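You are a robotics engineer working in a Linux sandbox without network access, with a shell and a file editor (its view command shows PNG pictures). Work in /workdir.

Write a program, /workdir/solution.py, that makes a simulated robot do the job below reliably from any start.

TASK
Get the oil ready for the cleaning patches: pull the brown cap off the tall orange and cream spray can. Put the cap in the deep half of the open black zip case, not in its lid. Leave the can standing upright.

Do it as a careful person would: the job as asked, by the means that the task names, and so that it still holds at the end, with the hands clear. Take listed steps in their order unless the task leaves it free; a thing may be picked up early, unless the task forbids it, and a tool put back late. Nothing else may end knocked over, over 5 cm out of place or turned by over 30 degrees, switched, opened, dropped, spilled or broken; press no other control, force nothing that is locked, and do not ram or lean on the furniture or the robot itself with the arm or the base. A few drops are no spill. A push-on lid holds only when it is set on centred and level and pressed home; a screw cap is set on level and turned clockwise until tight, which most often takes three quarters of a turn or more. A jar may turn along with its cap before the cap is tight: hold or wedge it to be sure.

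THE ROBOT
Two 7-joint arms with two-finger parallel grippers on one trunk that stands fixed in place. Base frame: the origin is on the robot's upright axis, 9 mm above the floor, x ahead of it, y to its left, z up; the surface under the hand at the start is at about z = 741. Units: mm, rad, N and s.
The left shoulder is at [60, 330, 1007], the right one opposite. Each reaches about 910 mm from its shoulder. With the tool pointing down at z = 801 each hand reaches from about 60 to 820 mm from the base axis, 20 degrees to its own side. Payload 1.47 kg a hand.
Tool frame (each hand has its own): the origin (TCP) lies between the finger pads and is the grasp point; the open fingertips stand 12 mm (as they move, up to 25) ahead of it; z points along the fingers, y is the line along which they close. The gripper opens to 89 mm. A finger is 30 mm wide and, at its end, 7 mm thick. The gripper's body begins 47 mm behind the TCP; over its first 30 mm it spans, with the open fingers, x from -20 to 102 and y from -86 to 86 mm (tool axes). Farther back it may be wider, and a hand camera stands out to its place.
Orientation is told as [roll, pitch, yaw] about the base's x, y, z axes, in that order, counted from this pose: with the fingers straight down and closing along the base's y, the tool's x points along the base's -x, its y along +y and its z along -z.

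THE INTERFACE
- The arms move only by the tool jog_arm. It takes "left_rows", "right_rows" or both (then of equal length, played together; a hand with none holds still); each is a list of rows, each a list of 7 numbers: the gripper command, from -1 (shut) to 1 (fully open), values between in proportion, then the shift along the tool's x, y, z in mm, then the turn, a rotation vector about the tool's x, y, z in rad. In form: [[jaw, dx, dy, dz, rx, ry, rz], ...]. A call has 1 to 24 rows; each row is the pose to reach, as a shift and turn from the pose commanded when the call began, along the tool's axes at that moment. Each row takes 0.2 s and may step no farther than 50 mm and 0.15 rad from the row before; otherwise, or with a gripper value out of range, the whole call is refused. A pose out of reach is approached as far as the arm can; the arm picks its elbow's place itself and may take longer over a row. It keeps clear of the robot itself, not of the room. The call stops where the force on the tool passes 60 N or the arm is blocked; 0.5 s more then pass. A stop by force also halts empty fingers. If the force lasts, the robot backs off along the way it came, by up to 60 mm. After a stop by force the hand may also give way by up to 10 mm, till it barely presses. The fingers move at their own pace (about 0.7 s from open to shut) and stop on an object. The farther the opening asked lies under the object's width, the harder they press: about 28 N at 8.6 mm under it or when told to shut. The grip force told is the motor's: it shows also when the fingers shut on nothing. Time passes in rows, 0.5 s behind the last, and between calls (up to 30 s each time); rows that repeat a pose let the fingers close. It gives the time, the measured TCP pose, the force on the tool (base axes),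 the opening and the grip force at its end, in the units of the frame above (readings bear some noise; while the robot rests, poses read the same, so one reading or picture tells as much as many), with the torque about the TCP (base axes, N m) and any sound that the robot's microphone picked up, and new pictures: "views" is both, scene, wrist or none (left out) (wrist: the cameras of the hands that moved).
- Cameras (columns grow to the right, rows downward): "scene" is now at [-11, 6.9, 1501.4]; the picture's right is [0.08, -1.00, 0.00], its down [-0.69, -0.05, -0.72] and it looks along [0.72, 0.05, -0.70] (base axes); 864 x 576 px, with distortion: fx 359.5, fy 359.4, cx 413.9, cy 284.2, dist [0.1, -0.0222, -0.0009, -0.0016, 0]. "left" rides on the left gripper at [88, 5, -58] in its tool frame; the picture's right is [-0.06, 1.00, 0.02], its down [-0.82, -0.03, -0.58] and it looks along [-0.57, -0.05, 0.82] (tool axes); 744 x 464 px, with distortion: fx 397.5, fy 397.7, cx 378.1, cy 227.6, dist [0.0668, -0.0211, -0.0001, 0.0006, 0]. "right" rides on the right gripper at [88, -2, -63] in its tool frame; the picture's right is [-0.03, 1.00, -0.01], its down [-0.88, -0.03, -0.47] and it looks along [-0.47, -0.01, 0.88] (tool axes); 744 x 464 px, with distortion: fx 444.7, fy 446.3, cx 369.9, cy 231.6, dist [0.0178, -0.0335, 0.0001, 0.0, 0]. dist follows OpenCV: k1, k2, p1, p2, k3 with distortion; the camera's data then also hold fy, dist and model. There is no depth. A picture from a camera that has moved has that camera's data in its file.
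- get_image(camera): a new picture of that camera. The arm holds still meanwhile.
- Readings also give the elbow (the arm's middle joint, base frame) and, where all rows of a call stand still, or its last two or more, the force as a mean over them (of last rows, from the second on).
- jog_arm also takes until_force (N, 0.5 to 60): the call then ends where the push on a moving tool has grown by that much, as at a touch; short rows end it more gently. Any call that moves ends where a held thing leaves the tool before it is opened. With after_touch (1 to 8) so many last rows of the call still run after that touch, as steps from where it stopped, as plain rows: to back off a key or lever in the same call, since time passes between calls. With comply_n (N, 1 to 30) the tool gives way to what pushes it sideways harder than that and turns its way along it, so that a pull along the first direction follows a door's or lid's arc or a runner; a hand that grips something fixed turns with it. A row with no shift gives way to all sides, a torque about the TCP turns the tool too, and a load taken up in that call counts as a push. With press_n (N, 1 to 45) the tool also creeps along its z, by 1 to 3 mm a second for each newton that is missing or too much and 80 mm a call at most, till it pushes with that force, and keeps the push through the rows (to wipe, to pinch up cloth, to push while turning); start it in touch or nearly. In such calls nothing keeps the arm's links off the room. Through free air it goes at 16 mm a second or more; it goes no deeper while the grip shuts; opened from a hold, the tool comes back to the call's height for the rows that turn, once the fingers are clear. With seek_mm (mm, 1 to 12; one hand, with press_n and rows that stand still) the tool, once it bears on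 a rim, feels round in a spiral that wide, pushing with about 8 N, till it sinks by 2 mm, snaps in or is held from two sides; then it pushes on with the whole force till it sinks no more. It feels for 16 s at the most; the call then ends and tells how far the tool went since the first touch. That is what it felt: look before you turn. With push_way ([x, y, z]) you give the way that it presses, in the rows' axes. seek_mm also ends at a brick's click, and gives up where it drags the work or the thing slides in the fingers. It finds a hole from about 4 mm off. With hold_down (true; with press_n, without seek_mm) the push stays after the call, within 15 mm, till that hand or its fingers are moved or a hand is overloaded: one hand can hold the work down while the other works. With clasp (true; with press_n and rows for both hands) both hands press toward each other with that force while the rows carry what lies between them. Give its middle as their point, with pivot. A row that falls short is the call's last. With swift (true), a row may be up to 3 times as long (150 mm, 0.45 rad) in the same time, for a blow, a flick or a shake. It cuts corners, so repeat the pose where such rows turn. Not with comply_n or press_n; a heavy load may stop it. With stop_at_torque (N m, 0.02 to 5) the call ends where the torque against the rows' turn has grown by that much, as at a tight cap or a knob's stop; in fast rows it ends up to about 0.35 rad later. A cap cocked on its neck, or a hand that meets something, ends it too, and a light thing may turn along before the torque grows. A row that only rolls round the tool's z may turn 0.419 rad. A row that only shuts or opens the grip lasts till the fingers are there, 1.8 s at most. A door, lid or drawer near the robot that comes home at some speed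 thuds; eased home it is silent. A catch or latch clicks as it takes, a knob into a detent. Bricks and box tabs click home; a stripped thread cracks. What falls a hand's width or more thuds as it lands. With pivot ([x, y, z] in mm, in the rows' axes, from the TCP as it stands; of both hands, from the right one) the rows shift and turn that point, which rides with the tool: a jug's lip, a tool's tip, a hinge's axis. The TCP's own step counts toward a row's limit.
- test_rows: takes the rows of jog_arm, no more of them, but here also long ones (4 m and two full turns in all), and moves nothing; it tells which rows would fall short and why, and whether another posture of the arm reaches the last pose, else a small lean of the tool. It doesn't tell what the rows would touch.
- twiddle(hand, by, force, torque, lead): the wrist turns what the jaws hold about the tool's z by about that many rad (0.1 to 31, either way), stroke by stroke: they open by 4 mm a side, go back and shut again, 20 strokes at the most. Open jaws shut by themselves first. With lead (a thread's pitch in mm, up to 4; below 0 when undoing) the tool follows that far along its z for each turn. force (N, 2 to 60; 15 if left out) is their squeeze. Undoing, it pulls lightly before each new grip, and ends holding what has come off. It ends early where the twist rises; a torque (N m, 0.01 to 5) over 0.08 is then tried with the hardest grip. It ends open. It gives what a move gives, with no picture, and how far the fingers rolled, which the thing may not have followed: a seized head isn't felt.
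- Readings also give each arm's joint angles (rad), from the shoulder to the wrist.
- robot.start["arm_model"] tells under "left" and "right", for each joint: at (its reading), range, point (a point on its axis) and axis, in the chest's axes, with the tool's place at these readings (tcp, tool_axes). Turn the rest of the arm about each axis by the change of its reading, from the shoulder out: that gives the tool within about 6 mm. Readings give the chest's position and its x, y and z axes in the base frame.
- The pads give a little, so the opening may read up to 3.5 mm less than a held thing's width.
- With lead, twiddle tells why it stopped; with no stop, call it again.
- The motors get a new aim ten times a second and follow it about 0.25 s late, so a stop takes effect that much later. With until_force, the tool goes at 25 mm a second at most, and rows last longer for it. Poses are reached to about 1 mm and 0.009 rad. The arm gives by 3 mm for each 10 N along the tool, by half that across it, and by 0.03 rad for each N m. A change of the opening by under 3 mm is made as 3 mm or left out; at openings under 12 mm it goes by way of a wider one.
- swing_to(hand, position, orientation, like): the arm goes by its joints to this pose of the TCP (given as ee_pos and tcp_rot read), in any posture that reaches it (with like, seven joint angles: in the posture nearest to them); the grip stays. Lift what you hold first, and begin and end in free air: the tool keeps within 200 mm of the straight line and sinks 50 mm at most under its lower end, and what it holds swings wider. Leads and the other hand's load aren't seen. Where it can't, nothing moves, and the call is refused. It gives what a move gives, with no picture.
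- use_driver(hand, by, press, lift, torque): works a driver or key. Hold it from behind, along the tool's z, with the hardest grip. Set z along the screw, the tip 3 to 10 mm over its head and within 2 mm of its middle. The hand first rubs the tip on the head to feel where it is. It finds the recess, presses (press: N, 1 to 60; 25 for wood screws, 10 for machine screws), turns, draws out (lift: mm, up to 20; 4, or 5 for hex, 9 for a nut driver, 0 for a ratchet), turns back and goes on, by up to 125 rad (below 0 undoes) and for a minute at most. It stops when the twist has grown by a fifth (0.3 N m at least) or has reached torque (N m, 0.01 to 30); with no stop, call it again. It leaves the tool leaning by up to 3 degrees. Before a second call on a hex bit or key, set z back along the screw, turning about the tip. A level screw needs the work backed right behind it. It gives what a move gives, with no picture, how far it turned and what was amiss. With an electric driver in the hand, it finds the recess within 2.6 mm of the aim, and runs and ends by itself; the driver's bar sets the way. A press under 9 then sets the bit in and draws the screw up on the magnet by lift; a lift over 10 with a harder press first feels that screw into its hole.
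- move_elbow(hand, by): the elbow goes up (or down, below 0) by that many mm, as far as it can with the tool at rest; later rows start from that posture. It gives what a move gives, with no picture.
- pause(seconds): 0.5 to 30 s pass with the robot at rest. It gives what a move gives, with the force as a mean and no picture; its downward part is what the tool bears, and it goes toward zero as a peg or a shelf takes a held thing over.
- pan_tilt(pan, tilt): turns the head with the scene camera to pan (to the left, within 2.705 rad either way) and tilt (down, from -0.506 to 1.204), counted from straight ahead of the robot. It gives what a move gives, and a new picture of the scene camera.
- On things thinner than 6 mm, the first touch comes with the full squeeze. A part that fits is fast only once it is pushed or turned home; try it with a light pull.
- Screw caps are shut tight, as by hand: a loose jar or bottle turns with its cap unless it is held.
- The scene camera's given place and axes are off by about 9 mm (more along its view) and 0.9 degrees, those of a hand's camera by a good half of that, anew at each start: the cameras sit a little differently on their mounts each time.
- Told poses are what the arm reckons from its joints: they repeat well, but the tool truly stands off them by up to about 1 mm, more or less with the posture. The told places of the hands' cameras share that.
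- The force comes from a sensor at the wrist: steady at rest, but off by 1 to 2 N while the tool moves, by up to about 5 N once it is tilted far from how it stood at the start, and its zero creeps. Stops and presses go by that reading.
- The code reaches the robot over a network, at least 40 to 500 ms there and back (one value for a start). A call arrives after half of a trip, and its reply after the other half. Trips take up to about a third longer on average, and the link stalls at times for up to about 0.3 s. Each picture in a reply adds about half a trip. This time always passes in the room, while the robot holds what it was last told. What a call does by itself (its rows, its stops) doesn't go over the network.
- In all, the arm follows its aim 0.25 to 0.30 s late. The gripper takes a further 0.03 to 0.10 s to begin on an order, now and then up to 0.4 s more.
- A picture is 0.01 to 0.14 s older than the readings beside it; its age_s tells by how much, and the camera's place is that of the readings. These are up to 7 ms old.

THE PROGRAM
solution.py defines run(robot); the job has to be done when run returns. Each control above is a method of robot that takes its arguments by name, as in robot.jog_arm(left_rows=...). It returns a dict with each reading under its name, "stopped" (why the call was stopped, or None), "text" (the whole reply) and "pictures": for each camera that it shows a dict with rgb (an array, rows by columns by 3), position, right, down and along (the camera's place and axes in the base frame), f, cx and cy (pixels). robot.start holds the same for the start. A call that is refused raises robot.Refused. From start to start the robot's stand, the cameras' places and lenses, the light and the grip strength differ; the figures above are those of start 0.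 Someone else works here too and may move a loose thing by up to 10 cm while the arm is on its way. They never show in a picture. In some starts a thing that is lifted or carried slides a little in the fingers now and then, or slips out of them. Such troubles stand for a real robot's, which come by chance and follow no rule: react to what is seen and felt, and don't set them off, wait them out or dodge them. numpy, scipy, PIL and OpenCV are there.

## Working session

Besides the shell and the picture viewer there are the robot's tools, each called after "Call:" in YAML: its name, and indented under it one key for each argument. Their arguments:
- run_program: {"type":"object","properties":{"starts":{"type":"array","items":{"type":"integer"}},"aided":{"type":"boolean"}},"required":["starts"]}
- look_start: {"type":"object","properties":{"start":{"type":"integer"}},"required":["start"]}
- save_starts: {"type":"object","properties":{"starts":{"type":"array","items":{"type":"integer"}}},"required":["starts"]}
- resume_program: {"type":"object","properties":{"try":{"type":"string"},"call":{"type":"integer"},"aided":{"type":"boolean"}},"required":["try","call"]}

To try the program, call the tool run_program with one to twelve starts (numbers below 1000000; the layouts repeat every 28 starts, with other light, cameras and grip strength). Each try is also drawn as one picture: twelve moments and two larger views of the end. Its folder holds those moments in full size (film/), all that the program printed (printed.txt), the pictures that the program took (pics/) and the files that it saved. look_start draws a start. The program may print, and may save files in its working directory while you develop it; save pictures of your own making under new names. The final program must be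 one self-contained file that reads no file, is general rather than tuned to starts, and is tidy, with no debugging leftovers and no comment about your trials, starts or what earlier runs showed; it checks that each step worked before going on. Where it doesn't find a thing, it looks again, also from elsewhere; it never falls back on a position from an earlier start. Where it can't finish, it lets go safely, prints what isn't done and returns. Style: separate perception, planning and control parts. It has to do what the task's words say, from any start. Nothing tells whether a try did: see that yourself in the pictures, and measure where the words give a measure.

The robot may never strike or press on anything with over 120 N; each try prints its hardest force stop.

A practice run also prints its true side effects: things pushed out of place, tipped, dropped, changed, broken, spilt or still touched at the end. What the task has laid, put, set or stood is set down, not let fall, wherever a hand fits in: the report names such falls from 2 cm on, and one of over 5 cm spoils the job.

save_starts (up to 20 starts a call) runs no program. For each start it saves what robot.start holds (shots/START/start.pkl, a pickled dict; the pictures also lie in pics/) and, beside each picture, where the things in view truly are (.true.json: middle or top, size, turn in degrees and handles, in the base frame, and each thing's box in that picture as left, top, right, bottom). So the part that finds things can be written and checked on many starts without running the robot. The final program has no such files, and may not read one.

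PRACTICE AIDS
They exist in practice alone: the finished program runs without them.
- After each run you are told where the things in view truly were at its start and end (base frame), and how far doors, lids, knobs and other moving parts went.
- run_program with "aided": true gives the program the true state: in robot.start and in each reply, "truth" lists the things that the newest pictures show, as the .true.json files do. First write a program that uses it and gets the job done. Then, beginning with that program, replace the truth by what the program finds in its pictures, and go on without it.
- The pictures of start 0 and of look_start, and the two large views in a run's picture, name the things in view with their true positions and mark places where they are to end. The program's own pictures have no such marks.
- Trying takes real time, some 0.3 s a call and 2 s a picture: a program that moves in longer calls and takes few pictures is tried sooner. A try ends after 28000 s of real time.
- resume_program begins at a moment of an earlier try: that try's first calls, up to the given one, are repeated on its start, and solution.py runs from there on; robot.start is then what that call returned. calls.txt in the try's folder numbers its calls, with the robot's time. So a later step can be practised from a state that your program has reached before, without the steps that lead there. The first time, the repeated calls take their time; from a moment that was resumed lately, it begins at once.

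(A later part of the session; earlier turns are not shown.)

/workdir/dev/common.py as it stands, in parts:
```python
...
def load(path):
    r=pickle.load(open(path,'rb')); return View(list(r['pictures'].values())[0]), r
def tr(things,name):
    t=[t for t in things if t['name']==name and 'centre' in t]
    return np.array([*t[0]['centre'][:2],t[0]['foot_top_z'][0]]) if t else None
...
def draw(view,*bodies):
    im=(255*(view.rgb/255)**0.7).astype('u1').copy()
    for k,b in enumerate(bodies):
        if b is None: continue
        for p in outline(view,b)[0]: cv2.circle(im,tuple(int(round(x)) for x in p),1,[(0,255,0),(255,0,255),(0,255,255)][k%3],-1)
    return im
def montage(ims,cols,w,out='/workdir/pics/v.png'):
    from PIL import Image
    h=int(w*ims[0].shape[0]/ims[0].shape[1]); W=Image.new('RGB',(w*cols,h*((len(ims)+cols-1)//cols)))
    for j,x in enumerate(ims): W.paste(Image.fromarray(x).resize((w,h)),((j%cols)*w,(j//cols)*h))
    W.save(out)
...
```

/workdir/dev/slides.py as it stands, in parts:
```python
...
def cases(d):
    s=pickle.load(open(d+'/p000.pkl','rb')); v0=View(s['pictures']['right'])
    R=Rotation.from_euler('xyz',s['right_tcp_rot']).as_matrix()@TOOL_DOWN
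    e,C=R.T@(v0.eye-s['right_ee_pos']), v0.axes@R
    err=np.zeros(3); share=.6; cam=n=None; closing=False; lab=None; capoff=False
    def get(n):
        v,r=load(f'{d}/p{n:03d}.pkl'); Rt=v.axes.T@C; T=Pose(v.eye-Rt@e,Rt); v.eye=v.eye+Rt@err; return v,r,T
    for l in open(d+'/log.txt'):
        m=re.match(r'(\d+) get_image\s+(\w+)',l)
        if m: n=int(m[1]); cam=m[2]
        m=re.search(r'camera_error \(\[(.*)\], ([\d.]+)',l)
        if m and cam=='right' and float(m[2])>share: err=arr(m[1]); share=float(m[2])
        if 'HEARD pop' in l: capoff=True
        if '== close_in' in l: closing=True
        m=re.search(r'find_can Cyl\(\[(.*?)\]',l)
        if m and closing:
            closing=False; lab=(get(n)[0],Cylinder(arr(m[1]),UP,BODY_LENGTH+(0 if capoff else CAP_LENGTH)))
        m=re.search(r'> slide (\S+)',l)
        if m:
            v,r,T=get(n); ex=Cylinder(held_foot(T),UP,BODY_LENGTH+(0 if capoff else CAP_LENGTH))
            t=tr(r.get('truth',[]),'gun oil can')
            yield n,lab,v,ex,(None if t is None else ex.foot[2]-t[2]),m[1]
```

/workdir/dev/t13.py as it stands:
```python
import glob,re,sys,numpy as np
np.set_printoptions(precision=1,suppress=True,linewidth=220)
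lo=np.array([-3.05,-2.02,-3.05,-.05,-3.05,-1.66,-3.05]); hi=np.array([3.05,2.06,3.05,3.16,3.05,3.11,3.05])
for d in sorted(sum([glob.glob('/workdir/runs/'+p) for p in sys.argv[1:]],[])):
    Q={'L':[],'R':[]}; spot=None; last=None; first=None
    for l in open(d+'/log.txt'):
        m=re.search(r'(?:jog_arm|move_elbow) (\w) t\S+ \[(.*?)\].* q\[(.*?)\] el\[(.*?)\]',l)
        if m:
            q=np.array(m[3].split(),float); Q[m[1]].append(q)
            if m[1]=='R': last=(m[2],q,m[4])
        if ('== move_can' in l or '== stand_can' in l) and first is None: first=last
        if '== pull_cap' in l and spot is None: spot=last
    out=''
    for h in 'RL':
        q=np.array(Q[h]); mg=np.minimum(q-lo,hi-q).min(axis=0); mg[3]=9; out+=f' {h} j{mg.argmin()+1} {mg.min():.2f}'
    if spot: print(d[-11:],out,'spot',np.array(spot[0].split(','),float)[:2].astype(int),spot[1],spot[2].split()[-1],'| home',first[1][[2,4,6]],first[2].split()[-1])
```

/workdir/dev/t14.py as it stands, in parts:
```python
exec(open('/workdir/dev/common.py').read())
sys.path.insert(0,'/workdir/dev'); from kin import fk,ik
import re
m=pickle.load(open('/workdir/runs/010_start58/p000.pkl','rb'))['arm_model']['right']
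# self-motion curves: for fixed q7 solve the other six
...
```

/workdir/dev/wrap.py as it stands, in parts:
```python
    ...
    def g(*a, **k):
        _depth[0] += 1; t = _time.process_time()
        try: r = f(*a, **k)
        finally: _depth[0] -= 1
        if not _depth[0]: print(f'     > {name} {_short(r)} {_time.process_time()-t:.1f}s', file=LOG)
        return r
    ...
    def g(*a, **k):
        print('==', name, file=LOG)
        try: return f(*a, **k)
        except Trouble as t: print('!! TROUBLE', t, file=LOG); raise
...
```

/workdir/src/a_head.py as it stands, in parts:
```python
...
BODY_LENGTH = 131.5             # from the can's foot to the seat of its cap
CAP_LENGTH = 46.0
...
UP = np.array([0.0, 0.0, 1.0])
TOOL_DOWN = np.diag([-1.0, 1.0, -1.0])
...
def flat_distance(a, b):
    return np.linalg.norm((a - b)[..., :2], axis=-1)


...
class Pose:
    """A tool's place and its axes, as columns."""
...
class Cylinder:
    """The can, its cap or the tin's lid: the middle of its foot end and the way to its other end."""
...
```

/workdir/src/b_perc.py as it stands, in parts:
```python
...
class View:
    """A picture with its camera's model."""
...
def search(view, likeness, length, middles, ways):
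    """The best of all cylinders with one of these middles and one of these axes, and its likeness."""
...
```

Call:
run_program:
  starts: [58,84,85,87,89,90]
  aided: true

```text
start 58: the program ran to its end; ended at 168 s after 114 calls; force stops 0; side effects: none; picture: runs/012_start58/film.png
truly, at the start (base frame, mm): gun oil can middle [915.0, -233.0, 833.0], turned -105.0 degrees; cleaning kit case top [419.0, 266.0, 763.0], turned -95.0 degrees; kit case lid middle [407.0, 109.0, 779.0], turned to 189.6 degrees (shut 0.0, open 200.0); patch tin lid middle [396.0, 251.0, 785.0], turned -97.0 degrees; lid middle [456.0, 230.0, 776.0], turned 173.0 degrees; patch tin middle [396.0, 251.0, 775.0], turned -97.0 degrees; cleaning kit case middle [419.0, 262.0, 782.0], turned -95.0 degrees; small oil bottle middle [460.0, 267.0, 776.0], turned 173.0 degrees; cleaning patch middle [503.0, -437.0, 755.0], its own corners [[494.0, -402.0, 757.0], [494.0, -473.0, 755.0], [512.0, -473.0, 755.0], [512.0, -402.0, 755.0]], 100% lying open; muzzle guide middle [409.0, 310.0, 775.0], turned -87.0 degrees; cleaning patch middle [534.0, -445.0, 755.0], its own corners [[532.0, -408.0, 755.0], [518.0, -478.0, 755.0], [536.0, -482.0, 755.0], [550.0, -412.0, 756.0]], 100% lying open; kit case zip middle [380.0, 353.0, 797.0], slid to -0.0 (shut 0.0, open 92.0); rifle trigger middle [598.0, 232.0, 792.0], turned to -0.0 degrees (shut 0.0, open 10.0); cleaning patch middle [565.0, -453.0, 755.0], its own corners [[553.0, -418.0, 755.0], [559.0, -489.0, 755.0], [577.0, -487.0, 757.0], [571.0, -416.0, 755.0]], 100% lying open; air rifle middle [584.0, 312.0, 796.0], turned -66.0 degrees; safety catch middle [666.0, 216.0, 823.0], slid to -4.0 (shut -4.0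, open 4.0)
truly, at the end (base frame, mm): gun oil can middle [915.0, -232.0, 833.0], turned -105.0 degrees; cleaning kit case top [420.0, 266.0, 763.0], turned -96.0 degrees; kit case zip middle [383.0, 354.0, 797.0], slid to 0.0 (shut 0.0, open 92.0); pull-through cable middle [586.0, 439.0, 833.0]; scope objective lens middle [605.0, 492.0, 826.0], turned to 48.0 degrees (shut 0.0, open 96.0); gun oil can cap middle [396.0, 256.0, 813.0], turned -112.0 degrees; stock wax tin lid middle [484.0, -526.0, 777.0], turned -128.0 degrees; instruction card middle [529.0, 355.0, 789.0], its own corners [[481.0, 412.0, 759.0], [522.0, 281.0, 759.0], [578.0, 298.0, 819.0], [537.0, 430.0, 819.0]], 79% lying open; muzzle guide middle [411.0, 310.0, 775.0], turned -88.0 degrees; cleaning patch middle [503.0, -437.0, 755.0], its own corners [[494.0, -402.0, 757.0], [494.0, -473.0, 755.0], [512.0, -473.0, 755.0], [512.0, -402.0, 755.0]], 100% lying open; stock wax tin middle [484.0, -526.0, 767.0], turned -128.0 degrees; cleaning patch middle [534.0, -445.0, 755.0], its own corners [[532.0, -408.0, 755.0], [518.0, -478.0, 755.0], [536.0, -482.0, 755.0], [550.0, -412.0, 756.0]], 100% lying open; patch tin lid middle [397.0, 251.0, 785.0], turned -97.0 degrees; small oil bottle middle [461.0, 266.0, 776.0], turned 173.0 degrees; cleaning kit case middle [420.0, 262.0, 782.0], turned -96.0 degrees; patch tin middle [397.0, 251.0, 775.0], turned -97.0 degrees
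truly, parts that move: kit case lid turns from 0 (shut) to 200 (open) degrees: 189.6 at the start, 189.5 to 189.6 on the way, 189.6 at the end; kit case zip slides from 0 (shut) to 92 (open) mm: -0 at the start, -0 to -0 on the way, 0 at the end; rifle trigger turns from 0 (shut) to 10 (open) degrees: -0 at the start, -0 to -0 on the way, -0 at the end; safety catch slides from -4 (shut) to 4 (open) mm: -4 at the start, -4 to -4 on the way, -4 at the end; scope objective lens turns from 0 (shut) to 96 (open) degrees: 48 at the start, 48 to 48 on the way, 48 at the end; elevation dial turns from -90 (shut) to 90 (open) degrees: -0 at the start, -0 to -0 on the way, -0 at the end; scope zoom ring turns from 0 (shut) to 90 (open) degrees: 0 at the start, 0 to 0 on the way, 0 at the end; gun oil can button slides from 0 (shut) to 3 (open) mm: -0 at the start, -0 to -0 on the way, -0 at the end
Done: the cap is in the deep half of the case and the can stands upright in its place.

start 84: the program ran to its end; ended at 180 s after 126 calls; force stops 0; side effects: none; picture: runs/012_start84/film.png
truly, at the start (base frame, mm): gun oil can middle [901.0, -243.0, 819.0], turned -102.0 degrees; cleaning kit case top [379.0, 230.0, 749.0], turned -92.0 degrees; kit case lid middle [376.0, 72.0, 765.0], turned to 189.6 degrees (shut 0.0, open 200.0); patch tin lid middle [357.0, 213.0, 772.0], turned -94.0 degrees; lid middle [418.0, 196.0, 762.0], turned 176.0 degrees; patch tin middle [357.0, 213.0, 761.0], turned -94.0 degrees; cleaning kit case middle [379.0, 225.0, 769.0], turned -92.0 degrees; small oil bottle middle [420.0, 232.0, 762.0], turned 176.0 degrees; muzzle guide middle [367.0, 272.0, 761.0], turned -84.0 degrees; rifle trigger middle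 [560.0, 205.0, 779.0], turned to -0.0 degrees (shut 0.0, open 10.0); air rifle middle [541.0, 284.0, 783.0], turned -63.0 degrees; safety catch middle [629.0, 192.0, 809.0], slid to -4.0 (shut -4.0, open 4.0); instruction card middle [485.0, 324.0, 775.0], its own corners [[433.0, 379.0, 746.0], [481.0, 249.0, 745.0], [536.0, 270.0, 805.0], [489.0, 399.0, 805.0]], 79% lying open; cleaning patch middle [500.0, -469.0, 742.0], its own corners [[489.0, -434.0, 743.0], [494.0, -505.0, 741.0], [512.0, -504.0, 741.0], [507.0, -433.0, 742.0]], 100% lying open; scope zoom ring middle [668.0, 244.0, 828.0], turned to 0.0 degrees (shut 0.0, open 90.0); gun cleaning mat middle [588.0, 179.0, 742.0], its own corners [[302.0, 686.0, 728.0], [600.0, -405.0, 743.0], [966.0, -285.0, 743.0], [574.0, 652.0, 725.0]], 100% lying open
truly, at the end (base frame, mm): gun oil can middle [900.0, -241.0, 819.0], turned -94.0 degrees; cleaning kit case top [379.0, 230.0, 749.0], turned -92.0 degrees; pull-through cable middle [536.0, 411.0, 819.0]; scope objective lens middle [553.0, 465.0, 812.0], turned to 48.0 degrees (shut 0.0, open 96.0); kit case zip middle [336.0, 315.0, 784.0], slid to -0.0 (shut 0.0, open 92.0); instruction card middle [485.0, 324.0, 775.0], its own corners [[433.0, 379.0, 746.0], [481.0, 249.0, 745.0], [536.0, 269.0, 805.0], [489.0, 399.0, 805.0]], 79% lying open; cleaning patch middle [500.0, -469.0, 742.0], its own corners [[489.0, -434.0, 743.0], [494.0, -505.0, 741.0], [512.0, -504.0, 741.0], [507.0, -433.0, 742.0]], 100% lying open; gun oil can cap middle [359.0, 220.0, 799.0], turned -101.0 degrees; muzzle guide middle [367.0, 273.0, 762.0], turned -84.0 degrees; cleaning patch middle [532.0, -475.0, 742.0], its own corners [[528.0, -438.0, 742.0], [518.0, -509.0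, 741.0], [535.0, -511.0, 741.0], [546.0, -441.0, 743.0]], 100% lying open; elevation dial middle [660.0, 325.0, 836.0], turned to -0.0 degrees (shut -90.0, open 90.0); small oil bottle middle [420.0, 232.0, 763.0], turned 178.0 degrees; cleaning patch middle [563.0, -481.0, 742.0], its own corners [[550.0, -446.0, 741.0], [559.0, -517.0, 742.0], [577.0, -514.0, 743.0], [567.0, -444.0, 741.0]], 100% lying open; cleaning kit case middle [379.0, 225.0, 769.0], turned -92.0 degrees; patch tin lid middle [356.0, 214.0, 772.0], turned -94.0 degrees; stock wax tin lid middle [539.0, -591.0, 764.0], turned -86.0 degrees
truly, parts that move: kit case lid turns from 0 (shut) to 200 (open) degrees: 189.6 at the start, 189.5 to 189.6 on the way, 189.6 at the end; rifle trigger turns from 0 (shut) to 10 (open) degrees: -0 at the start, -0 to -0 on the way, -0 at the end; safety catch slides from -4 (shut) to 4 (open) mm: -4 at the start, -4 to -4 on the way, -4 at the end; scope zoom ring turns from 0 (shut) to 90 (open) degrees: 0 at the start, 0 to 0 on the way, 0 at the end; scope objective lens turns from 0 (shut) to 96 (open) degrees: 48 at the start, 48 to 48 on the way, 48 at the end; elevation dial turns from -90 (shut) to 90 (open) degrees: -0 at the start, -0 to -0 on the way, -0 at the end; windage dial turns from -90 (shut) to 90 (open) degrees: 0 at the start, 0 to 0 on the way, 0 at the end; kit case zip slides from 0 (shut) to 92 (open) mm: -0 at the start, -0 to -0 on the way, -0 at the end
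The can has slipped in the fingers.
Done: the cap is in the deep half of the case and the can stands upright in its place.

start 85: the program ran to its end; ended at 210 s after 152 calls; force stops 0; side effects: none; picture: runs/012_start85/film.png
truly, at the start (base frame, mm): gun oil can middle [910.0, -331.0, 819.0], turned -104.0 degrees; cleaning kit case top [410.0, 164.0, 749.0], turned -94.0 degrees; lid middle [448.0, 128.0, 762.0], turned 174.0 degrees; patch tin lid middle [386.0, 148.0, 772.0], turned -96.0 degrees; kit case lid middle [400.0, 6.0, 765.0], turned to 189.6 degrees (shut 0.0, open 200.0); small oil bottle middle [450.0, 164.0, 762.0], turned 174.0 degrees; cleaning kit case middle [409.0, 159.0, 769.0], turned -94.0 degrees; patch tin middle [386.0, 148.0, 761.0], turned -96.0 degrees; rifle trigger middle [589.0, 131.0, 779.0], turned to -0.0 degrees (shut 0.0, open 10.0); air rifle middle [574.0, 211.0, 783.0], turned -65.0 degrees; muzzle guide middle [399.0, 207.0, 761.0], turned -86.0 degrees; safety catch middle [658.0, 115.0, 809.0], slid to -4.0 (shut -4.0, open 4.0); kit case zip middle [370.0, 250.0, 784.0], slid to 0.0 (shut 0.0, open 92.0); instruction card middle [519.0, 253.0, 775.0], its own corners [[470.0, 310.0, 746.0], [512.0, 179.0, 745.0], [568.0, 197.0, 806.0], [527.0, 328.0, 805.0]], 79% lying open; scope zoom ring middle [699.0, 165.0, 828.0], turned to 0.0 degrees (shut 0.0, open 90.0); gun cleaning mat middle [616.0, 103.0, 742.0], its own corners [[353.0, 623.0, 728.0], [602.0, -480.0, 743.0], [973.0, -376.0, 743.0], [623.0, 577.0, 725.0]], 100% lying open
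truly, at the end (base frame, mm): gun oil can middle [910.0, -331.0, 819.0], turned -99.0 degrees; cleaning kit case top [410.0, 163.0, 749.0], turned -95.0 degrees; pull-through cable middle [575.0, 338.0, 819.0]; scope objective lens middle [594.0, 391.0, 812.0], turned to 48.0 degrees (shut 0.0, open 96.0); kit case zip middle [371.0, 250.0, 784.0], slid to 0.0 (shut 0.0, open 92.0); cleaning patch middle [500.0, -539.0, 742.0], its own corners [[491.0, -504.0, 743.0], [492.0, -575.0, 741.0], [510.0, -575.0, 741.0], [509.0, -504.0, 742.0]], 100% lying open; instruction card middle [519.0, 253.0, 775.0], its own corners [[470.0, 310.0, 746.0], [512.0, 179.0, 745.0], [568.0, 197.0, 806.0], [527.0, 328.0, 805.0]], 79% lying open; cleaning patch middle [531.0, -547.0, 742.0], its own corners [[529.0, -510.0, 742.0], [516.0, -580.0, 741.0], [533.0, -583.0, 741.0], [547.0, -514.0, 743.0]], 100% lying open; pull-through grip middle [432.0, 649.0, 716.0], turned -155.0 degrees; muzzle guide middle [400.0, 207.0, 762.0], turned -87.0 degrees; cleaning patch middle [562.0, -554.0, 742.0], its own corners [[550.0, -519.0, 741.0], [557.0, -590.0, 742.0], [574.0, -588.0, 743.0], [568.0, -518.0, 741.0]], 100% lying open; gun oil can cap middle [389.0, 156.0, 799.0], turned -102.0 degrees; stock wax tin lid middle [456.0, -688.0, 764.0], turned -46.0 degrees; cleaning patch middle [594.0, -562.0, 742.0], its own corners [[587.0, -526.0, 741.0], [582.0, -597.0, 743.0], [600.0, -598.0, 742.0], [605.0, -527.0, 741.0]], 100% lying open
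truly, parts that move: kit case lid turns from 0 (shut) to 200 (open) degrees: 189.6 at the start, 189.5 to 189.6 on the way, 189.6 at the end; rifle trigger turns from 0 (shut) to 10 (open) degrees: -0 at the start, -0 to -0 on the way, -0 at the end; safety catch slides from -4 (shut) to 4 (open) mm: -4 at the start, -4 to -4 on the way, -4 at the end; kit case zip slides from 0 (shut) to 92 (open) mm: 0 at the start, 0 to 0 on the way, 0 at the end; scope zoom ring turns from 0 (shut) to 90 (open) degrees: 0 at the start, 0 to 0 on the way, 0 at the end; scope objective lens turns from 0 (shut) to 96 (open) degrees: 48 at the start, 48 to 48 on the way, 48 at the end; eyepiece ring turns from -90 (shut) to 90 (open) degrees: -0 at the start, -0 to -0 on the way, -0 at the end; gun oil can button slides from 0 (shut) to 3 (open) mm: -0 at the start, -0 to -0 on the way, -0 at the end
The can has slipped in the fingers.
The can has slipped in the fingers.
The can has slipped in the fingers.
The can has slipped in the fingers.
Done: the cap is in the deep half of the case and the can stands upright in its place.

start 87: the program ran to its end; ended at 183 s after 115 calls; force stops 0; side effects: none; picture: runs/012_start87/film.png
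truly, at the start (base frame, mm): gun oil can middle [933.0, -218.0, 819.0], turned -104.0 degrees; cleaning kit case top [431.0, 275.0, 749.0], turned -94.0 degrees; patch tin lid middle [407.0, 260.0, 771.0], turned -96.0 degrees; kit case lid middle [421.0, 118.0, 765.0], turned to 189.6 degrees (shut 0.0, open 200.0); lid middle [469.0, 240.0, 761.0], turned 174.0 degrees; cleaning kit case middle [430.0, 271.0, 768.0], turned -94.0 degrees; patch tin middle [407.0, 260.0, 761.0], turned -96.0 degrees; small oil bottle middle [471.0, 276.0, 762.0], turned 174.0 degrees; muzzle guide middle [420.0, 318.0, 761.0], turned -86.0 degrees; kit case zip middle [391.0, 362.0, 783.0], slid to -0.0 (shut 0.0, open 92.0); rifle trigger middle [610.0, 243.0, 778.0], turned to -0.0 degrees (shut 0.0, open 10.0); air rifle middle [595.0, 323.0, 782.0], turned -65.0 degrees; instruction card middle [540.0, 365.0, 775.0], its own corners [[490.0, 422.0, 745.0], [533.0, 291.0, 745.0], [589.0, 309.0, 805.0], [547.0, 440.0, 805.0]], 78% lying open; safety catch middle [679.0, 228.0, 809.0], slid to -4.0 (shut -4.0, open 4.0); cleaning patch middle [523.0, -428.0, 741.0], its own corners [[514.0, -392.0, 743.0], [515.0, -464.0, 741.0], [533.0, -463.0, 741.0], [531.0, -392.0, 741.0]], 100% lying open; gun cleaning mat middle [637.0, 216.0, 741.0], its own corners [[372.0, 735.0, 728.0], [625.0, -368.0, 743.0], [996.0, -263.0, 743.0], [642.0, 689.0, 725.0]], 100% lying open
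truly, at the end (base frame, mm): gun oil can middle [933.0, -219.0, 818.0], turned -104.0 degrees; cleaning kit case top [432.0, 275.0, 749.0], turned -95.0 degrees; kit case zip middle [393.0, 362.0, 783.0], slid to 0.0 (shut 0.0, open 92.0); pull-through cable middle [595.0, 450.0, 819.0]; gun oil can cap middle [410.0, 266.0, 799.0], turned -111.0 degrees; scope objective lens middle [614.0, 503.0, 812.0], turned to 48.0 degrees (shut 0.0, open 96.0); instruction card middle [540.0, 365.0, 775.0], its own corners [[490.0, 422.0, 745.0], [533.0, 291.0, 745.0], [589.0, 309.0, 805.0], [547.0, 440.0, 805.0]], 78% lying open; muzzle guide middle [421.0, 318.0, 761.0], turned -87.0 degrees; cleaning patch middle [523.0, -428.0, 741.0], its own corners [[514.0, -392.0, 743.0], [515.0, -464.0, 741.0], [533.0, -463.0, 741.0], [531.0, -392.0, 741.0]], 100% lying open; patch tin lid middle [408.0, 260.0, 771.0], turned -96.0 degrees; cleaning kit case middle [431.0, 270.0, 768.0], turned -95.0 degrees; small oil bottle middle [472.0, 276.0, 762.0], turned 175.0 degrees; stock wax tin lid middle [509.0, -581.0, 763.0], turned -88.0 degrees; cleaning patch middle [554.0, -435.0, 741.0], its own corners [[552.0, -398.0, 741.0], [539.0, -468.0, 741.0], [556.0, -472.0, 741.0], [570.0, -402.0, 742.0]], 100% lying open; patch tin middle [408.0, 260.0, 761.0], turned -96.0 degrees; stock wax tin middle [509.0, -581.0, 752.0], turned -88.0 degrees
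truly, parts that move: kit case lid turns from 0 (shut) to 200 (open) degrees: 189.6 at the start, 189.5 to 189.6 on the way, 189.6 at the end; kit case zip slides from 0 (shut) to 92 (open) mm: -0 at the start, -0 to -0 on the way, 0 at the end; rifle trigger turns from 0 (shut) to 10 (open) degrees: -0 at the start, -0 to -0 on the way, -0 at the end; safety catch slides from -4 (shut) to 4 (open) mm: -4 at the start, -4 to -4 on the way, -4 at the end; scope objective lens turns from 0 (shut) to 96 (open) degrees: 48 at the start, 48 to 48 on the way, 48 at the end; elevation dial turns from -90 (shut) to 90 (open) degrees: -0 at the start, -0 to -0 on the way, -0 at the end; gun oil can button slides from 0 (shut) to 3 (open) mm: -0 at the start, -0 to -0 on the way, -0 at the end
Done: the cap is in the deep half of the case and the can stands upright in its place.

start 89: the program ran to its end; ended at 260 s after 169 calls; force stops 0; side effects: oil can was pushed out of place; picture: runs/012_start89/film.png
truly, at the start (base frame, mm): gun oil can middle [889.0, -284.0, 825.0], turned -102.0 degrees; cleaning kit case top [371.0, 194.0, 756.0], turned -92.0 degrees; cleaning patch middle [486.0, -506.0, 748.0], its own corners [[476.0, -471.0, 750.0], [479.0, -542.0, 748.0], [497.0, -541.0, 748.0], [493.0, -470.0, 748.0]], 100% lying open; cleaning patch middle [518.0, -512.0, 748.0], its own corners [[514.0, -475.0, 748.0], [503.0, -546.0, 748.0], [521.0, -549.0, 748.0], [532.0, -478.0, 749.0]], 100% lying open; cleaning patch middle [549.0, -518.0, 748.0], its own corners [[536.0, -484.0, 748.0], [544.0, -555.0, 748.0], [562.0, -552.0, 749.0], [554.0, -482.0, 748.0]], 100% lying open; kit case lid middle [367.0, 36.0, 772.0], turned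 to 189.6 degrees (shut 0.0, open 200.0); cleaning patch middle [581.0, -525.0, 748.0], its own corners [[573.0, -489.0, 748.0], [570.0, -560.0, 749.0], [588.0, -561.0, 748.0], [591.0, -490.0, 748.0]], 100% lying open; patch tin lid middle [349.0, 178.0, 778.0], turned -94.0 degrees; long cotton swab middle [703.0, -560.0, 818.0], turned 34.0 degrees; long cotton swab middle [715.0, -557.0, 817.0], turned -51.0 degrees; lid middle [410.0, 159.0, 768.0], turned 176.0 degrees; patch tin middle [349.0, 178.0, 768.0], turned -94.0 degrees; cleaning kit case middle [371.0, 189.0, 775.0], turned -92.0 degrees; long cotton swab middle [706.0, -576.0, 818.0], turned 128.0 degrees; felt wax dauber middle [611.0, -603.0, 773.0], turned -85.0 degrees; small oil bottle middle [412.0, 196.0, 769.0], turned 176.0 degrees
truly, at the end (base frame, mm): gun oil can middle [390.0, -158.0, 821.0], turned -28.0 degrees; cleaning kit case top [371.0, 194.0, 756.0], turned -92.0 degrees; gun oil can cap middle [390.0, -158.0, 902.0], turned -28.0 degrees; pull-through cable middle [530.0, 374.0, 826.0]; scope objective lens middle [548.0, 427.0, 819.0], turned to 48.0 degrees (shut 0.0, open 96.0); instruction card middle [478.0, 287.0, 782.0], its own corners [[426.0, 342.0, 752.0], [473.0, 212.0, 752.0], [529.0, 232.0, 812.0], [482.0, 362.0, 812.0]], 79% lying open; cleaning patch middle [486.0, -506.0, 748.0], its own corners [[476.0, -471.0, 750.0], [479.0, -542.0, 748.0], [497.0, -541.0, 748.0], [493.0, -470.0, 748.0]], 100% lying open; cleaning patch middle [518.0, -512.0, 748.0], its own corners [[514.0, -475.0, 748.0], [503.0, -546.0, 748.0], [521.0, -549.0, 748.0], [532.0, -478.0, 749.0]], 100% lying open; cleaning patch middle [549.0, -518.0, 748.0], its own corners [[536.0, -484.0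, 748.0], [544.0, -555.0, 748.0], [562.0, -552.0, 749.0], [554.0, -482.0, 748.0]], 100% lying open; muzzle guide middle [359.0, 236.0, 767.0], turned -84.0 degrees; elevation dial middle [653.0, 287.0, 843.0], turned to -0.0 degrees (shut -90.0, open 90.0); pull-through grip middle [377.0, 680.0, 723.0], turned -153.0 degrees; cleaning patch middle [581.0, -525.0, 748.0], its own corners [[573.0, -489.0, 748.0], [570.0, -560.0, 749.0], [588.0, -561.0, 748.0], [591.0, -490.0, 748.0]], 100% lying open; small oil bottle middle [412.0, 196.0, 769.0], turned 176.0 degrees; stock wax tin lid middle [500.0, -661.0, 770.0], turned -96.0 degrees; cleaning kit case middle [371.0, 189.0, 775.0], turned -92.0 degrees
truly, parts that move: kit case lid turns from 0 (shut) to 200 (open) degrees: 189.6 at the start, 189.6 to 189.6 on the way, 189.6 at the end; scope objective lens turns from 0 (shut) to 96 (open) degrees: 48 at the start, 48 to 48 on the way, 48 at the end; kit case zip slides from 0 (shut) to 92 (open) mm: -0 at the start, -0 to -0 on the way, 0 at the end; elevation dial turns from -90 (shut) to 90 (open) degrees: -0 at the start, -0 to -0 on the way, -0 at the end; rifle trigger turns from 0 (shut) to 10 (open) degrees: -0 at the start, -0 to -0 on the way, -0 at the end; safety catch slides from -4 (shut) to 4 (open) mm: -4 at the start, -4 to -4 on the way, -4 at the end; scope zoom ring turns from 0 (shut) to 90 (open) degrees: 0 at the start, 0 to 0 on the way, 0 at the end
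The can has slipped in the fingers.
The can has slipped in the fingers.
Trouble: the right hand's camera does not show the can standing
The can has slipped in the fingers.
Trouble: the right hand's camera does not show the can standing
Trouble: the cap is not seen on the can
Trouble: the right hand's camera does not show the can standing
Trouble: the right hand's camera does not show the can standing
Trouble: the right hand's camera does not show the can standing
Trouble: the right hand's camera does not show the can standing
Trouble: the right hand's camera does not show the can standing
Trouble: the right hand's camera does not show the can standing
Trouble: the right hand's camera does not show the can standing
Not done: pull the cap off the can; put the cap in the case; leave the uncapped can upright in its place.

start 90: the program ran to its end; ended at 148 s after 108 calls; force stops 0; side effects: none; picture: runs/012_start90/film.png
truly, at the start (base frame, mm): gun oil can middle [936.0, -269.0, 821.0], turned -104.0 degrees; cleaning kit case top [430.0, 220.0, 751.0], turned -94.0 degrees; kit case lid middle [421.0, 62.0, 767.0], turned to 189.6 degrees (shut 0.0, open 200.0); patch tin lid middle [407.0, 205.0, 773.0], turned -96.0 degrees; lid middle [468.0, 185.0, 763.0], turned 174.0 degrees; patch tin middle [407.0, 205.0, 763.0], turned -96.0 degrees; cleaning patch middle [528.0, -482.0, 743.0], its own corners [[518.0, -447.0, 745.0], [521.0, -518.0, 743.0], [539.0, -517.0, 743.0], [536.0, -446.0, 743.0]], 100% lying open; cleaning kit case middle [429.0, 215.0, 770.0], turned -94.0 degrees; cleaning patch middle [560.0, -489.0, 743.0], its own corners [[557.0, -452.0, 743.0], [544.0, -522.0, 743.0], [562.0, -526.0, 743.0], [575.0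, -456.0, 744.0]], 100% lying open; small oil bottle middle [470.0, 221.0, 764.0], turned 174.0 degrees; cleaning patch middle [591.0, -496.0, 743.0], its own corners [[578.0, -461.0, 743.0], [585.0, -532.0, 743.0], [603.0, -530.0, 745.0], [596.0, -459.0, 743.0]], 100% lying open; muzzle guide middle [419.0, 263.0, 763.0], turned -86.0 degrees; long cotton swab middle [730.0, -531.0, 808.0], turned 43.0 degrees; kit case zip middle [389.0, 306.0, 785.0], slid to 0.0 (shut 0.0, open 92.0); cleaning patch middle [622.0, -503.0, 743.0], its own corners [[615.0, -467.0, 743.0], [611.0, -538.0, 744.0], [629.0, -540.0, 743.0], [633.0, -469.0, 743.0]], 100% lying open; long cotton swab middle [741.0, -527.0, 808.0], turned -43.0 degrees
truly, at the end (base frame, mm): gun oil can middle [936.0, -270.0, 821.0], turned -104.0 degrees; cleaning kit case top [430.0, 220.0, 751.0], turned -94.0 degrees; pull-through cable middle [593.0, 397.0, 821.0]; kit case zip middle [390.0, 306.0, 785.0], slid to 0.0 (shut 0.0, open 92.0); scope objective lens middle [611.0, 449.0, 814.0], turned to 48.0 degrees (shut 0.0, open 96.0); instruction card middle [538.0, 311.0, 777.0], its own corners [[488.0, 367.0, 747.0], [532.0, 236.0, 747.0], [588.0, 255.0, 807.0], [544.0, 386.0, 807.0]], 79% lying open; cleaning patch middle [528.0, -482.0, 743.0], its own corners [[518.0, -447.0, 745.0], [521.0, -518.0, 743.0], [539.0, -517.0, 743.0], [536.0, -446.0, 743.0]], 100% lying open; gun oil can cap middle [410.0, 211.0, 801.0], turned -107.0 degrees; muzzle guide middle [419.0, 263.0, 763.0], turned -86.0 degrees; cleaning patch middle [560.0, -489.0, 743.0], its own corners [[557.0, -452.0, 743.0], [544.0, -522.0, 743.0], [562.0, -526.0, 743.0], [575.0, -456.0, 744.0]], 100% lying open; stock wax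 tin lid middle [535.0, -586.0, 765.0], turned -65.0 degrees; patch tin lid middle [407.0, 205.0, 773.0], turned -96.0 degrees; small oil bottle middle [471.0, 221.0, 764.0], turned 176.0 degrees; stock wax tin middle [535.0, -586.0, 754.0], turned -65.0 degrees; cleaning kit case middle [430.0, 215.0, 770.0], turned -94.0 degrees; cleaning patch middle [591.0, -496.0, 743.0], its own corners [[578.0, -461.0, 743.0], [585.0, -532.0, 743.0], [603.0, -530.0, 745.0], [596.0, -459.0, 743.0]], 100% lying open
truly, parts that move: kit case lid turns from 0 (shut) to 200 (open) degrees: 189.6 at the start, 189.6 to 189.6 on the way, 189.6 at the end; kit case zip slides from 0 (shut) to 92 (open) mm: 0 at the start, 0 to 0 on the way, 0 at the end; scope objective lens turns from 0 (shut) to 96 (open) degrees: 48 at the start, 48 to 48 on the way, 48 at the end; rifle trigger turns from 0 (shut) to 10 (open) degrees: -0 at the start, -0 to -0 on the way, -0 at the end; safety catch slides from -4 (shut) to 4 (open) mm: -4 at the start, -4 to -4 on the way, -4 at the end; elevation dial turns from -90 (shut) to 90 (open) degrees: -0 at the start, -0 to -0 on the way, -0 at the end; scope zoom ring turns from 0 (shut) to 90 (open) degrees: 0 at the start, 0 to 0 on the way, 0 at the end; gun oil can button slides from 0 (shut) to 3 (open) mm: -0 at the start, -0 to -0 on the way, -0 at the end
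Done: the cap is in the deep half of the case and the can stands upright in its place.
```

```bash
cd /workdir; python dev/t13.py '012*'; cat > dev/t15.py <<'EOF'
exec(open('/workdir/dev/slides.py').read())
for d in sorted(sum([glob.glob('/workdir/runs/'+p) for p in sys.argv[1:]],[])):
    print(d[-11:],' '.join(f"{'?' if t is None else round(t)}/{g.split('.')[0]}" for n,lab,v,ex,t,g in cases(d)))
EOF
python dev/t15.py 012_start84 012_start85 012_start89; grep -n "find_can\|confirm_cap\|TROUBLE\|get_image left\|camera_error" runs/012_start89/log.txt | cut -c1-90 | awk 'NR<45'
```

```text
012_start58  R j1 0.35 L j7 0.95 spot [ 436 -159] [ 1.8 -1.  -1.9  2.5 -2.4 -0.1 -2.3] 1146 | home [-1.7 -2.2 -2.3] 988
012_start84  R j2 0.42 L j7 0.85 spot [ 413 -163] [ 1.7 -1.  -2.   2.5 -2.3 -0.2 -2.5] 1142 | home [-1.7 -2.3 -2.3] 985
012_start85  R j2 0.32 L j7 0.75 spot [ 423 -179] [ 1.7 -1.  -2.   2.5 -2.3 -0.2 -2.5] 1142 | home [-1.7 -2.2 -2.3] 977
012_start87  R j1 0.05 L j7 1.05 spot [ 436 -159] [ 1.8 -1.1 -2.   2.5 -2.4 -0.1 -2.3] 1132 | home [-2.1 -1.7 -2.5] 988
012_start89  R j7 0.05 L j7 0.65 spot [ 389 -167] [ 1.7 -0.8 -2.   2.6 -2.3 -0.4 -2.5] 1194 | home [-1.8 -2.2 -2.2] 1010
012_start90  R j1 0.25 L j7 0.95 spot [ 436 -158] [ 1.8 -1.  -1.9  2.5 -2.5 -0.1 -2.2] 1139 | home [-1.9 -1.9 -2.4] 991
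012_start84 44/44 44/44 -1/-1 -1/-1 -1/-1 -2/-2 -2/-1 -2/-2 -1/-1 -1/-1 -1/-1 -1/0 -1/0 -1/0 -2/-1 -1/0 -1/-1 -1/-1 -1/-1 -2/0 -1/-1 -2/-1 -1/-1 -2/-1 -1/-1 -1/-1 -2/-1 -1/-1 2/2 2/2 5/5 5/6 5/5 5/5
012_start85 28/27 27/26 35/19 35/20 35/20 35/19 35/19 35/20 35/19 35/19 35/19 1/-2 1/-2 2/-2 2/-2 2/-2 2/-2 2/-2 2/-2 1/-2 1/-2 1/-2 3/-2 1/-2 2/-2 1/-2 2/-2 1/-2 2/-2 1/-2 8/6 8/5 9/5 8/5 9/5 8/5 8/5 14/12 14/11 14/11 16/14
012_start89 33/31 33/31 8/6 11/11 11/11 11/11 11/11 11/11 17/17 21/21 28/28 28/28 25/2 24/1 25/1 25/1 25/1 25/1 24/1 24/1 25/2 25/1 24/1 25/1 25/1
19:     > camera_error ([  4.1  -4.1 -11.9], 1.00) 0.2s
27:     > find_can Cyl([ 890.5 -286.8  734.7],[  0   0 100]) 0.4s
32:     > camera_error ([-1.1  1.   5.5], 1.00) 0.2s
33:     > find_can Cyl([ 897.8 -286.6  753.5],[  0   0 100]) 0.2s
39:     > find_can Cyl([ 891.3 -285.8  752.2],[  0   0 100]) 0.2s
80:     > find_can Cyl([ 889.4 -282.5  751.7],[  0   0 100]) 0.2s
150:     > find_can None 0.2s
151:!! TROUBLE the right hand's camera does not show the can standing
152:!! TROUBLE the right hand's camera does not show the can standing
159:     > find_can Cyl([ 660.3 -297.5  743.9],[  0   0 100]) 0.3s
164:     > find_can Cyl([ 674.2 -296.2  770.7],[  0   0 100]) 0.2s
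170:     > find_can Cyl([ 667.3 -299.1  750.5],[  0   0 100]) 0.2s
211:     > find_can None 0.2s
212:!! TROUBLE the right hand's camera does not show the can standing
213:!! TROUBLE the right hand's camera does not show the can standing
220:     > find_can Cyl([ 660.4 -297.5  744.4],[  0   0 100]) 0.3s
225:     > find_can Cyl([ 677.1 -295.6  752. ],[  0   0 100]) 0.2s
231:     > find_can Cyl([ 667.9 -299.5  774.4],[  0   0 100]) 0.2s
328:     > confirm_cap None 0.1s
333:     > confirm_cap None 0.1s
343:!! TROUBLE the cap is not seen on the can
350:     > find_can Cyl([ 377.1 -157.8  751.3],[  0   0 100]) 0.3s
355:     > find_can Cyl([ 390.  -163.2  745.8],[  0   0 100]) 0.2s
361:     > find_can None 0.2s
362:!! TROUBLE the right hand's camera does not show the can standing
363:!! TROUBLE the right hand's camera does not show the can standing
370:     > find_can Cyl([ 376.8 -157.7  751.7],[  0   0 100]) 0.3s
375:     > find_can None 0.2s
376:!! TROUBLE the right hand's camera does not show the can standing
383:     > find_can Cyl([ 376.7 -157.7  751.7],[  0   0 100]) 0.3s
388:     > find_can Cyl([ 389.9 -163.5  745.9],[  0   0 100]) 0.2s
394:     > find_can None 0.2s
395:!! TROUBLE the right hand's camera does not show the can standing
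396:!! TROUBLE the right hand's camera does not show the can standing
403:     > find_can Cyl([ 376.9 -157.7  751.4],[  0   0 100]) 0.2s
408:     > find_can Cyl([ 390.3 -162.9  745.9],[  0   0 100]) 0.2s
414:     > find_can None 0.2s
415:!! TROUBLE the right hand's camera does not show the can standing
416:!! TROUBLE the right hand's camera does not show the can standing
423:     > find_can Cyl([ 377.2 -157.8  751. ],[  0   0 100]) 0.3s
428:     > find_can Cyl([ 390.  -163.7  745.8],[  0   0 100]) 0.2s
434:     > find_can None 0.2s
435:!! TROUBLE the right hand's camera does not show the can standing
436:!! TROUBLE the right hand's camera does not show the can standing
```

```bash
cd /workdir && cat > dev/cans.py <<'EOF'
# collects every right-hand find_can / fit call of logged runs with the truth
exec(open('/workdir/dev/common.py').read())
import re, os
def arr(s): return np.array([float(x) for x in s.split()])
def can_cases(d):
    s=pickle.load(open(d+'/p000.pkl','rb')); v0=View(s['pictures']['right'])
    R=Rotation.from_euler('xyz',s['right_tcp_rot']).as_matrix()@TOOL_DOWN
    e,C=R.T@(v0.eye-s['right_ee_pos']), v0.axes@R
    err=np.zeros(3); share=.6; cam=n=None; capoff=False; true=tr(s['truth'],'gun oil can')
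    for l in open(d+'/log.txt'):
        m=re.match(r'(\d+) (get_image\s+(\w+)|pan_tilt)',l)
        if m: n=int(m[1]); cam=m[3] or 'scene'
        m=re.search(r'camera_error \(\[(.*)\], ([\d.]+)',l)
        if m and cam=='right' and float(m[2])>share: err=arr(m[1]); share=float(m[2])
        m=re.search(r"'oil can', \[(.*?)\], (\d+)",l)
        if m: true=arr(m[1].replace(',',' '))-[0,0,74.5] if int(m[2])<5 else None
        if 'HEARD pop' in l: capoff=True
        m=re.search(r'> (find_can|fit) (None|\(?Cyl\(\[(.*?)\])',l)
        if m and true is not None:
            v,r=load(f'{d}/p{n:03d}.pkl'); T=None
            if cam=='right': Rt=v.axes.T@C; T=Pose(v.eye-Rt@e,Rt); v.eye=v.eye+Rt@err
            yield dict(d=d.split('/')[-1],n=n,cam=cam,kind=m[1],view=v,pose=T,true=true,length=BODY_LENGTH+(0 if capoff else CAP_LENGTH),got=arr(m[3]) if m[3] else None)
EOF
cat > dev/t16.py <<'EOF'
exec(open('/workdir/dev/cans.py').read())
ims=[]; tot=0; seen=set()
for d in sorted(glob.glob('/workdir/runs/00[789]_*')+glob.glob('/workdir/runs/01[02-9]_*')):
    for c in can_cases(d):
        if c['cam']=='right' and c['kind']=='find_can':
            tot+=1
            if c['got'] is None or abs(c['got'][2]-c['true'][2])>6:
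                key=(c['d'],tuple(np.round(c['pose'].place/30)),c['got'] is None)
                if key in seen: continue
                seen.add(key)
                print(c['d'],c['n'],round(flat_distance(c['pose'].place,c['true'])),None if c['got'] is None else c['got']-c['true'])
                ims.append(draw(c['view'],Cylinder(c['true'],UP,c['length']),None if c['got'] is None else Cylinder(c['got'],UP,c['length'])))
print(tot); montage(ims[-9:],3,520)
EOF
python dev/t16.py
```

```text
012_start85 29 121 [ 2.6  1.5 13.9]
012_start89 57 118 None
012_start89 61 234 [ 7.2 -0.2 20.2]
012_start89 85 114 [-0.1 -2.5 23.9]
012_start89 136 128 None
012_start89 140 232 None
131
```

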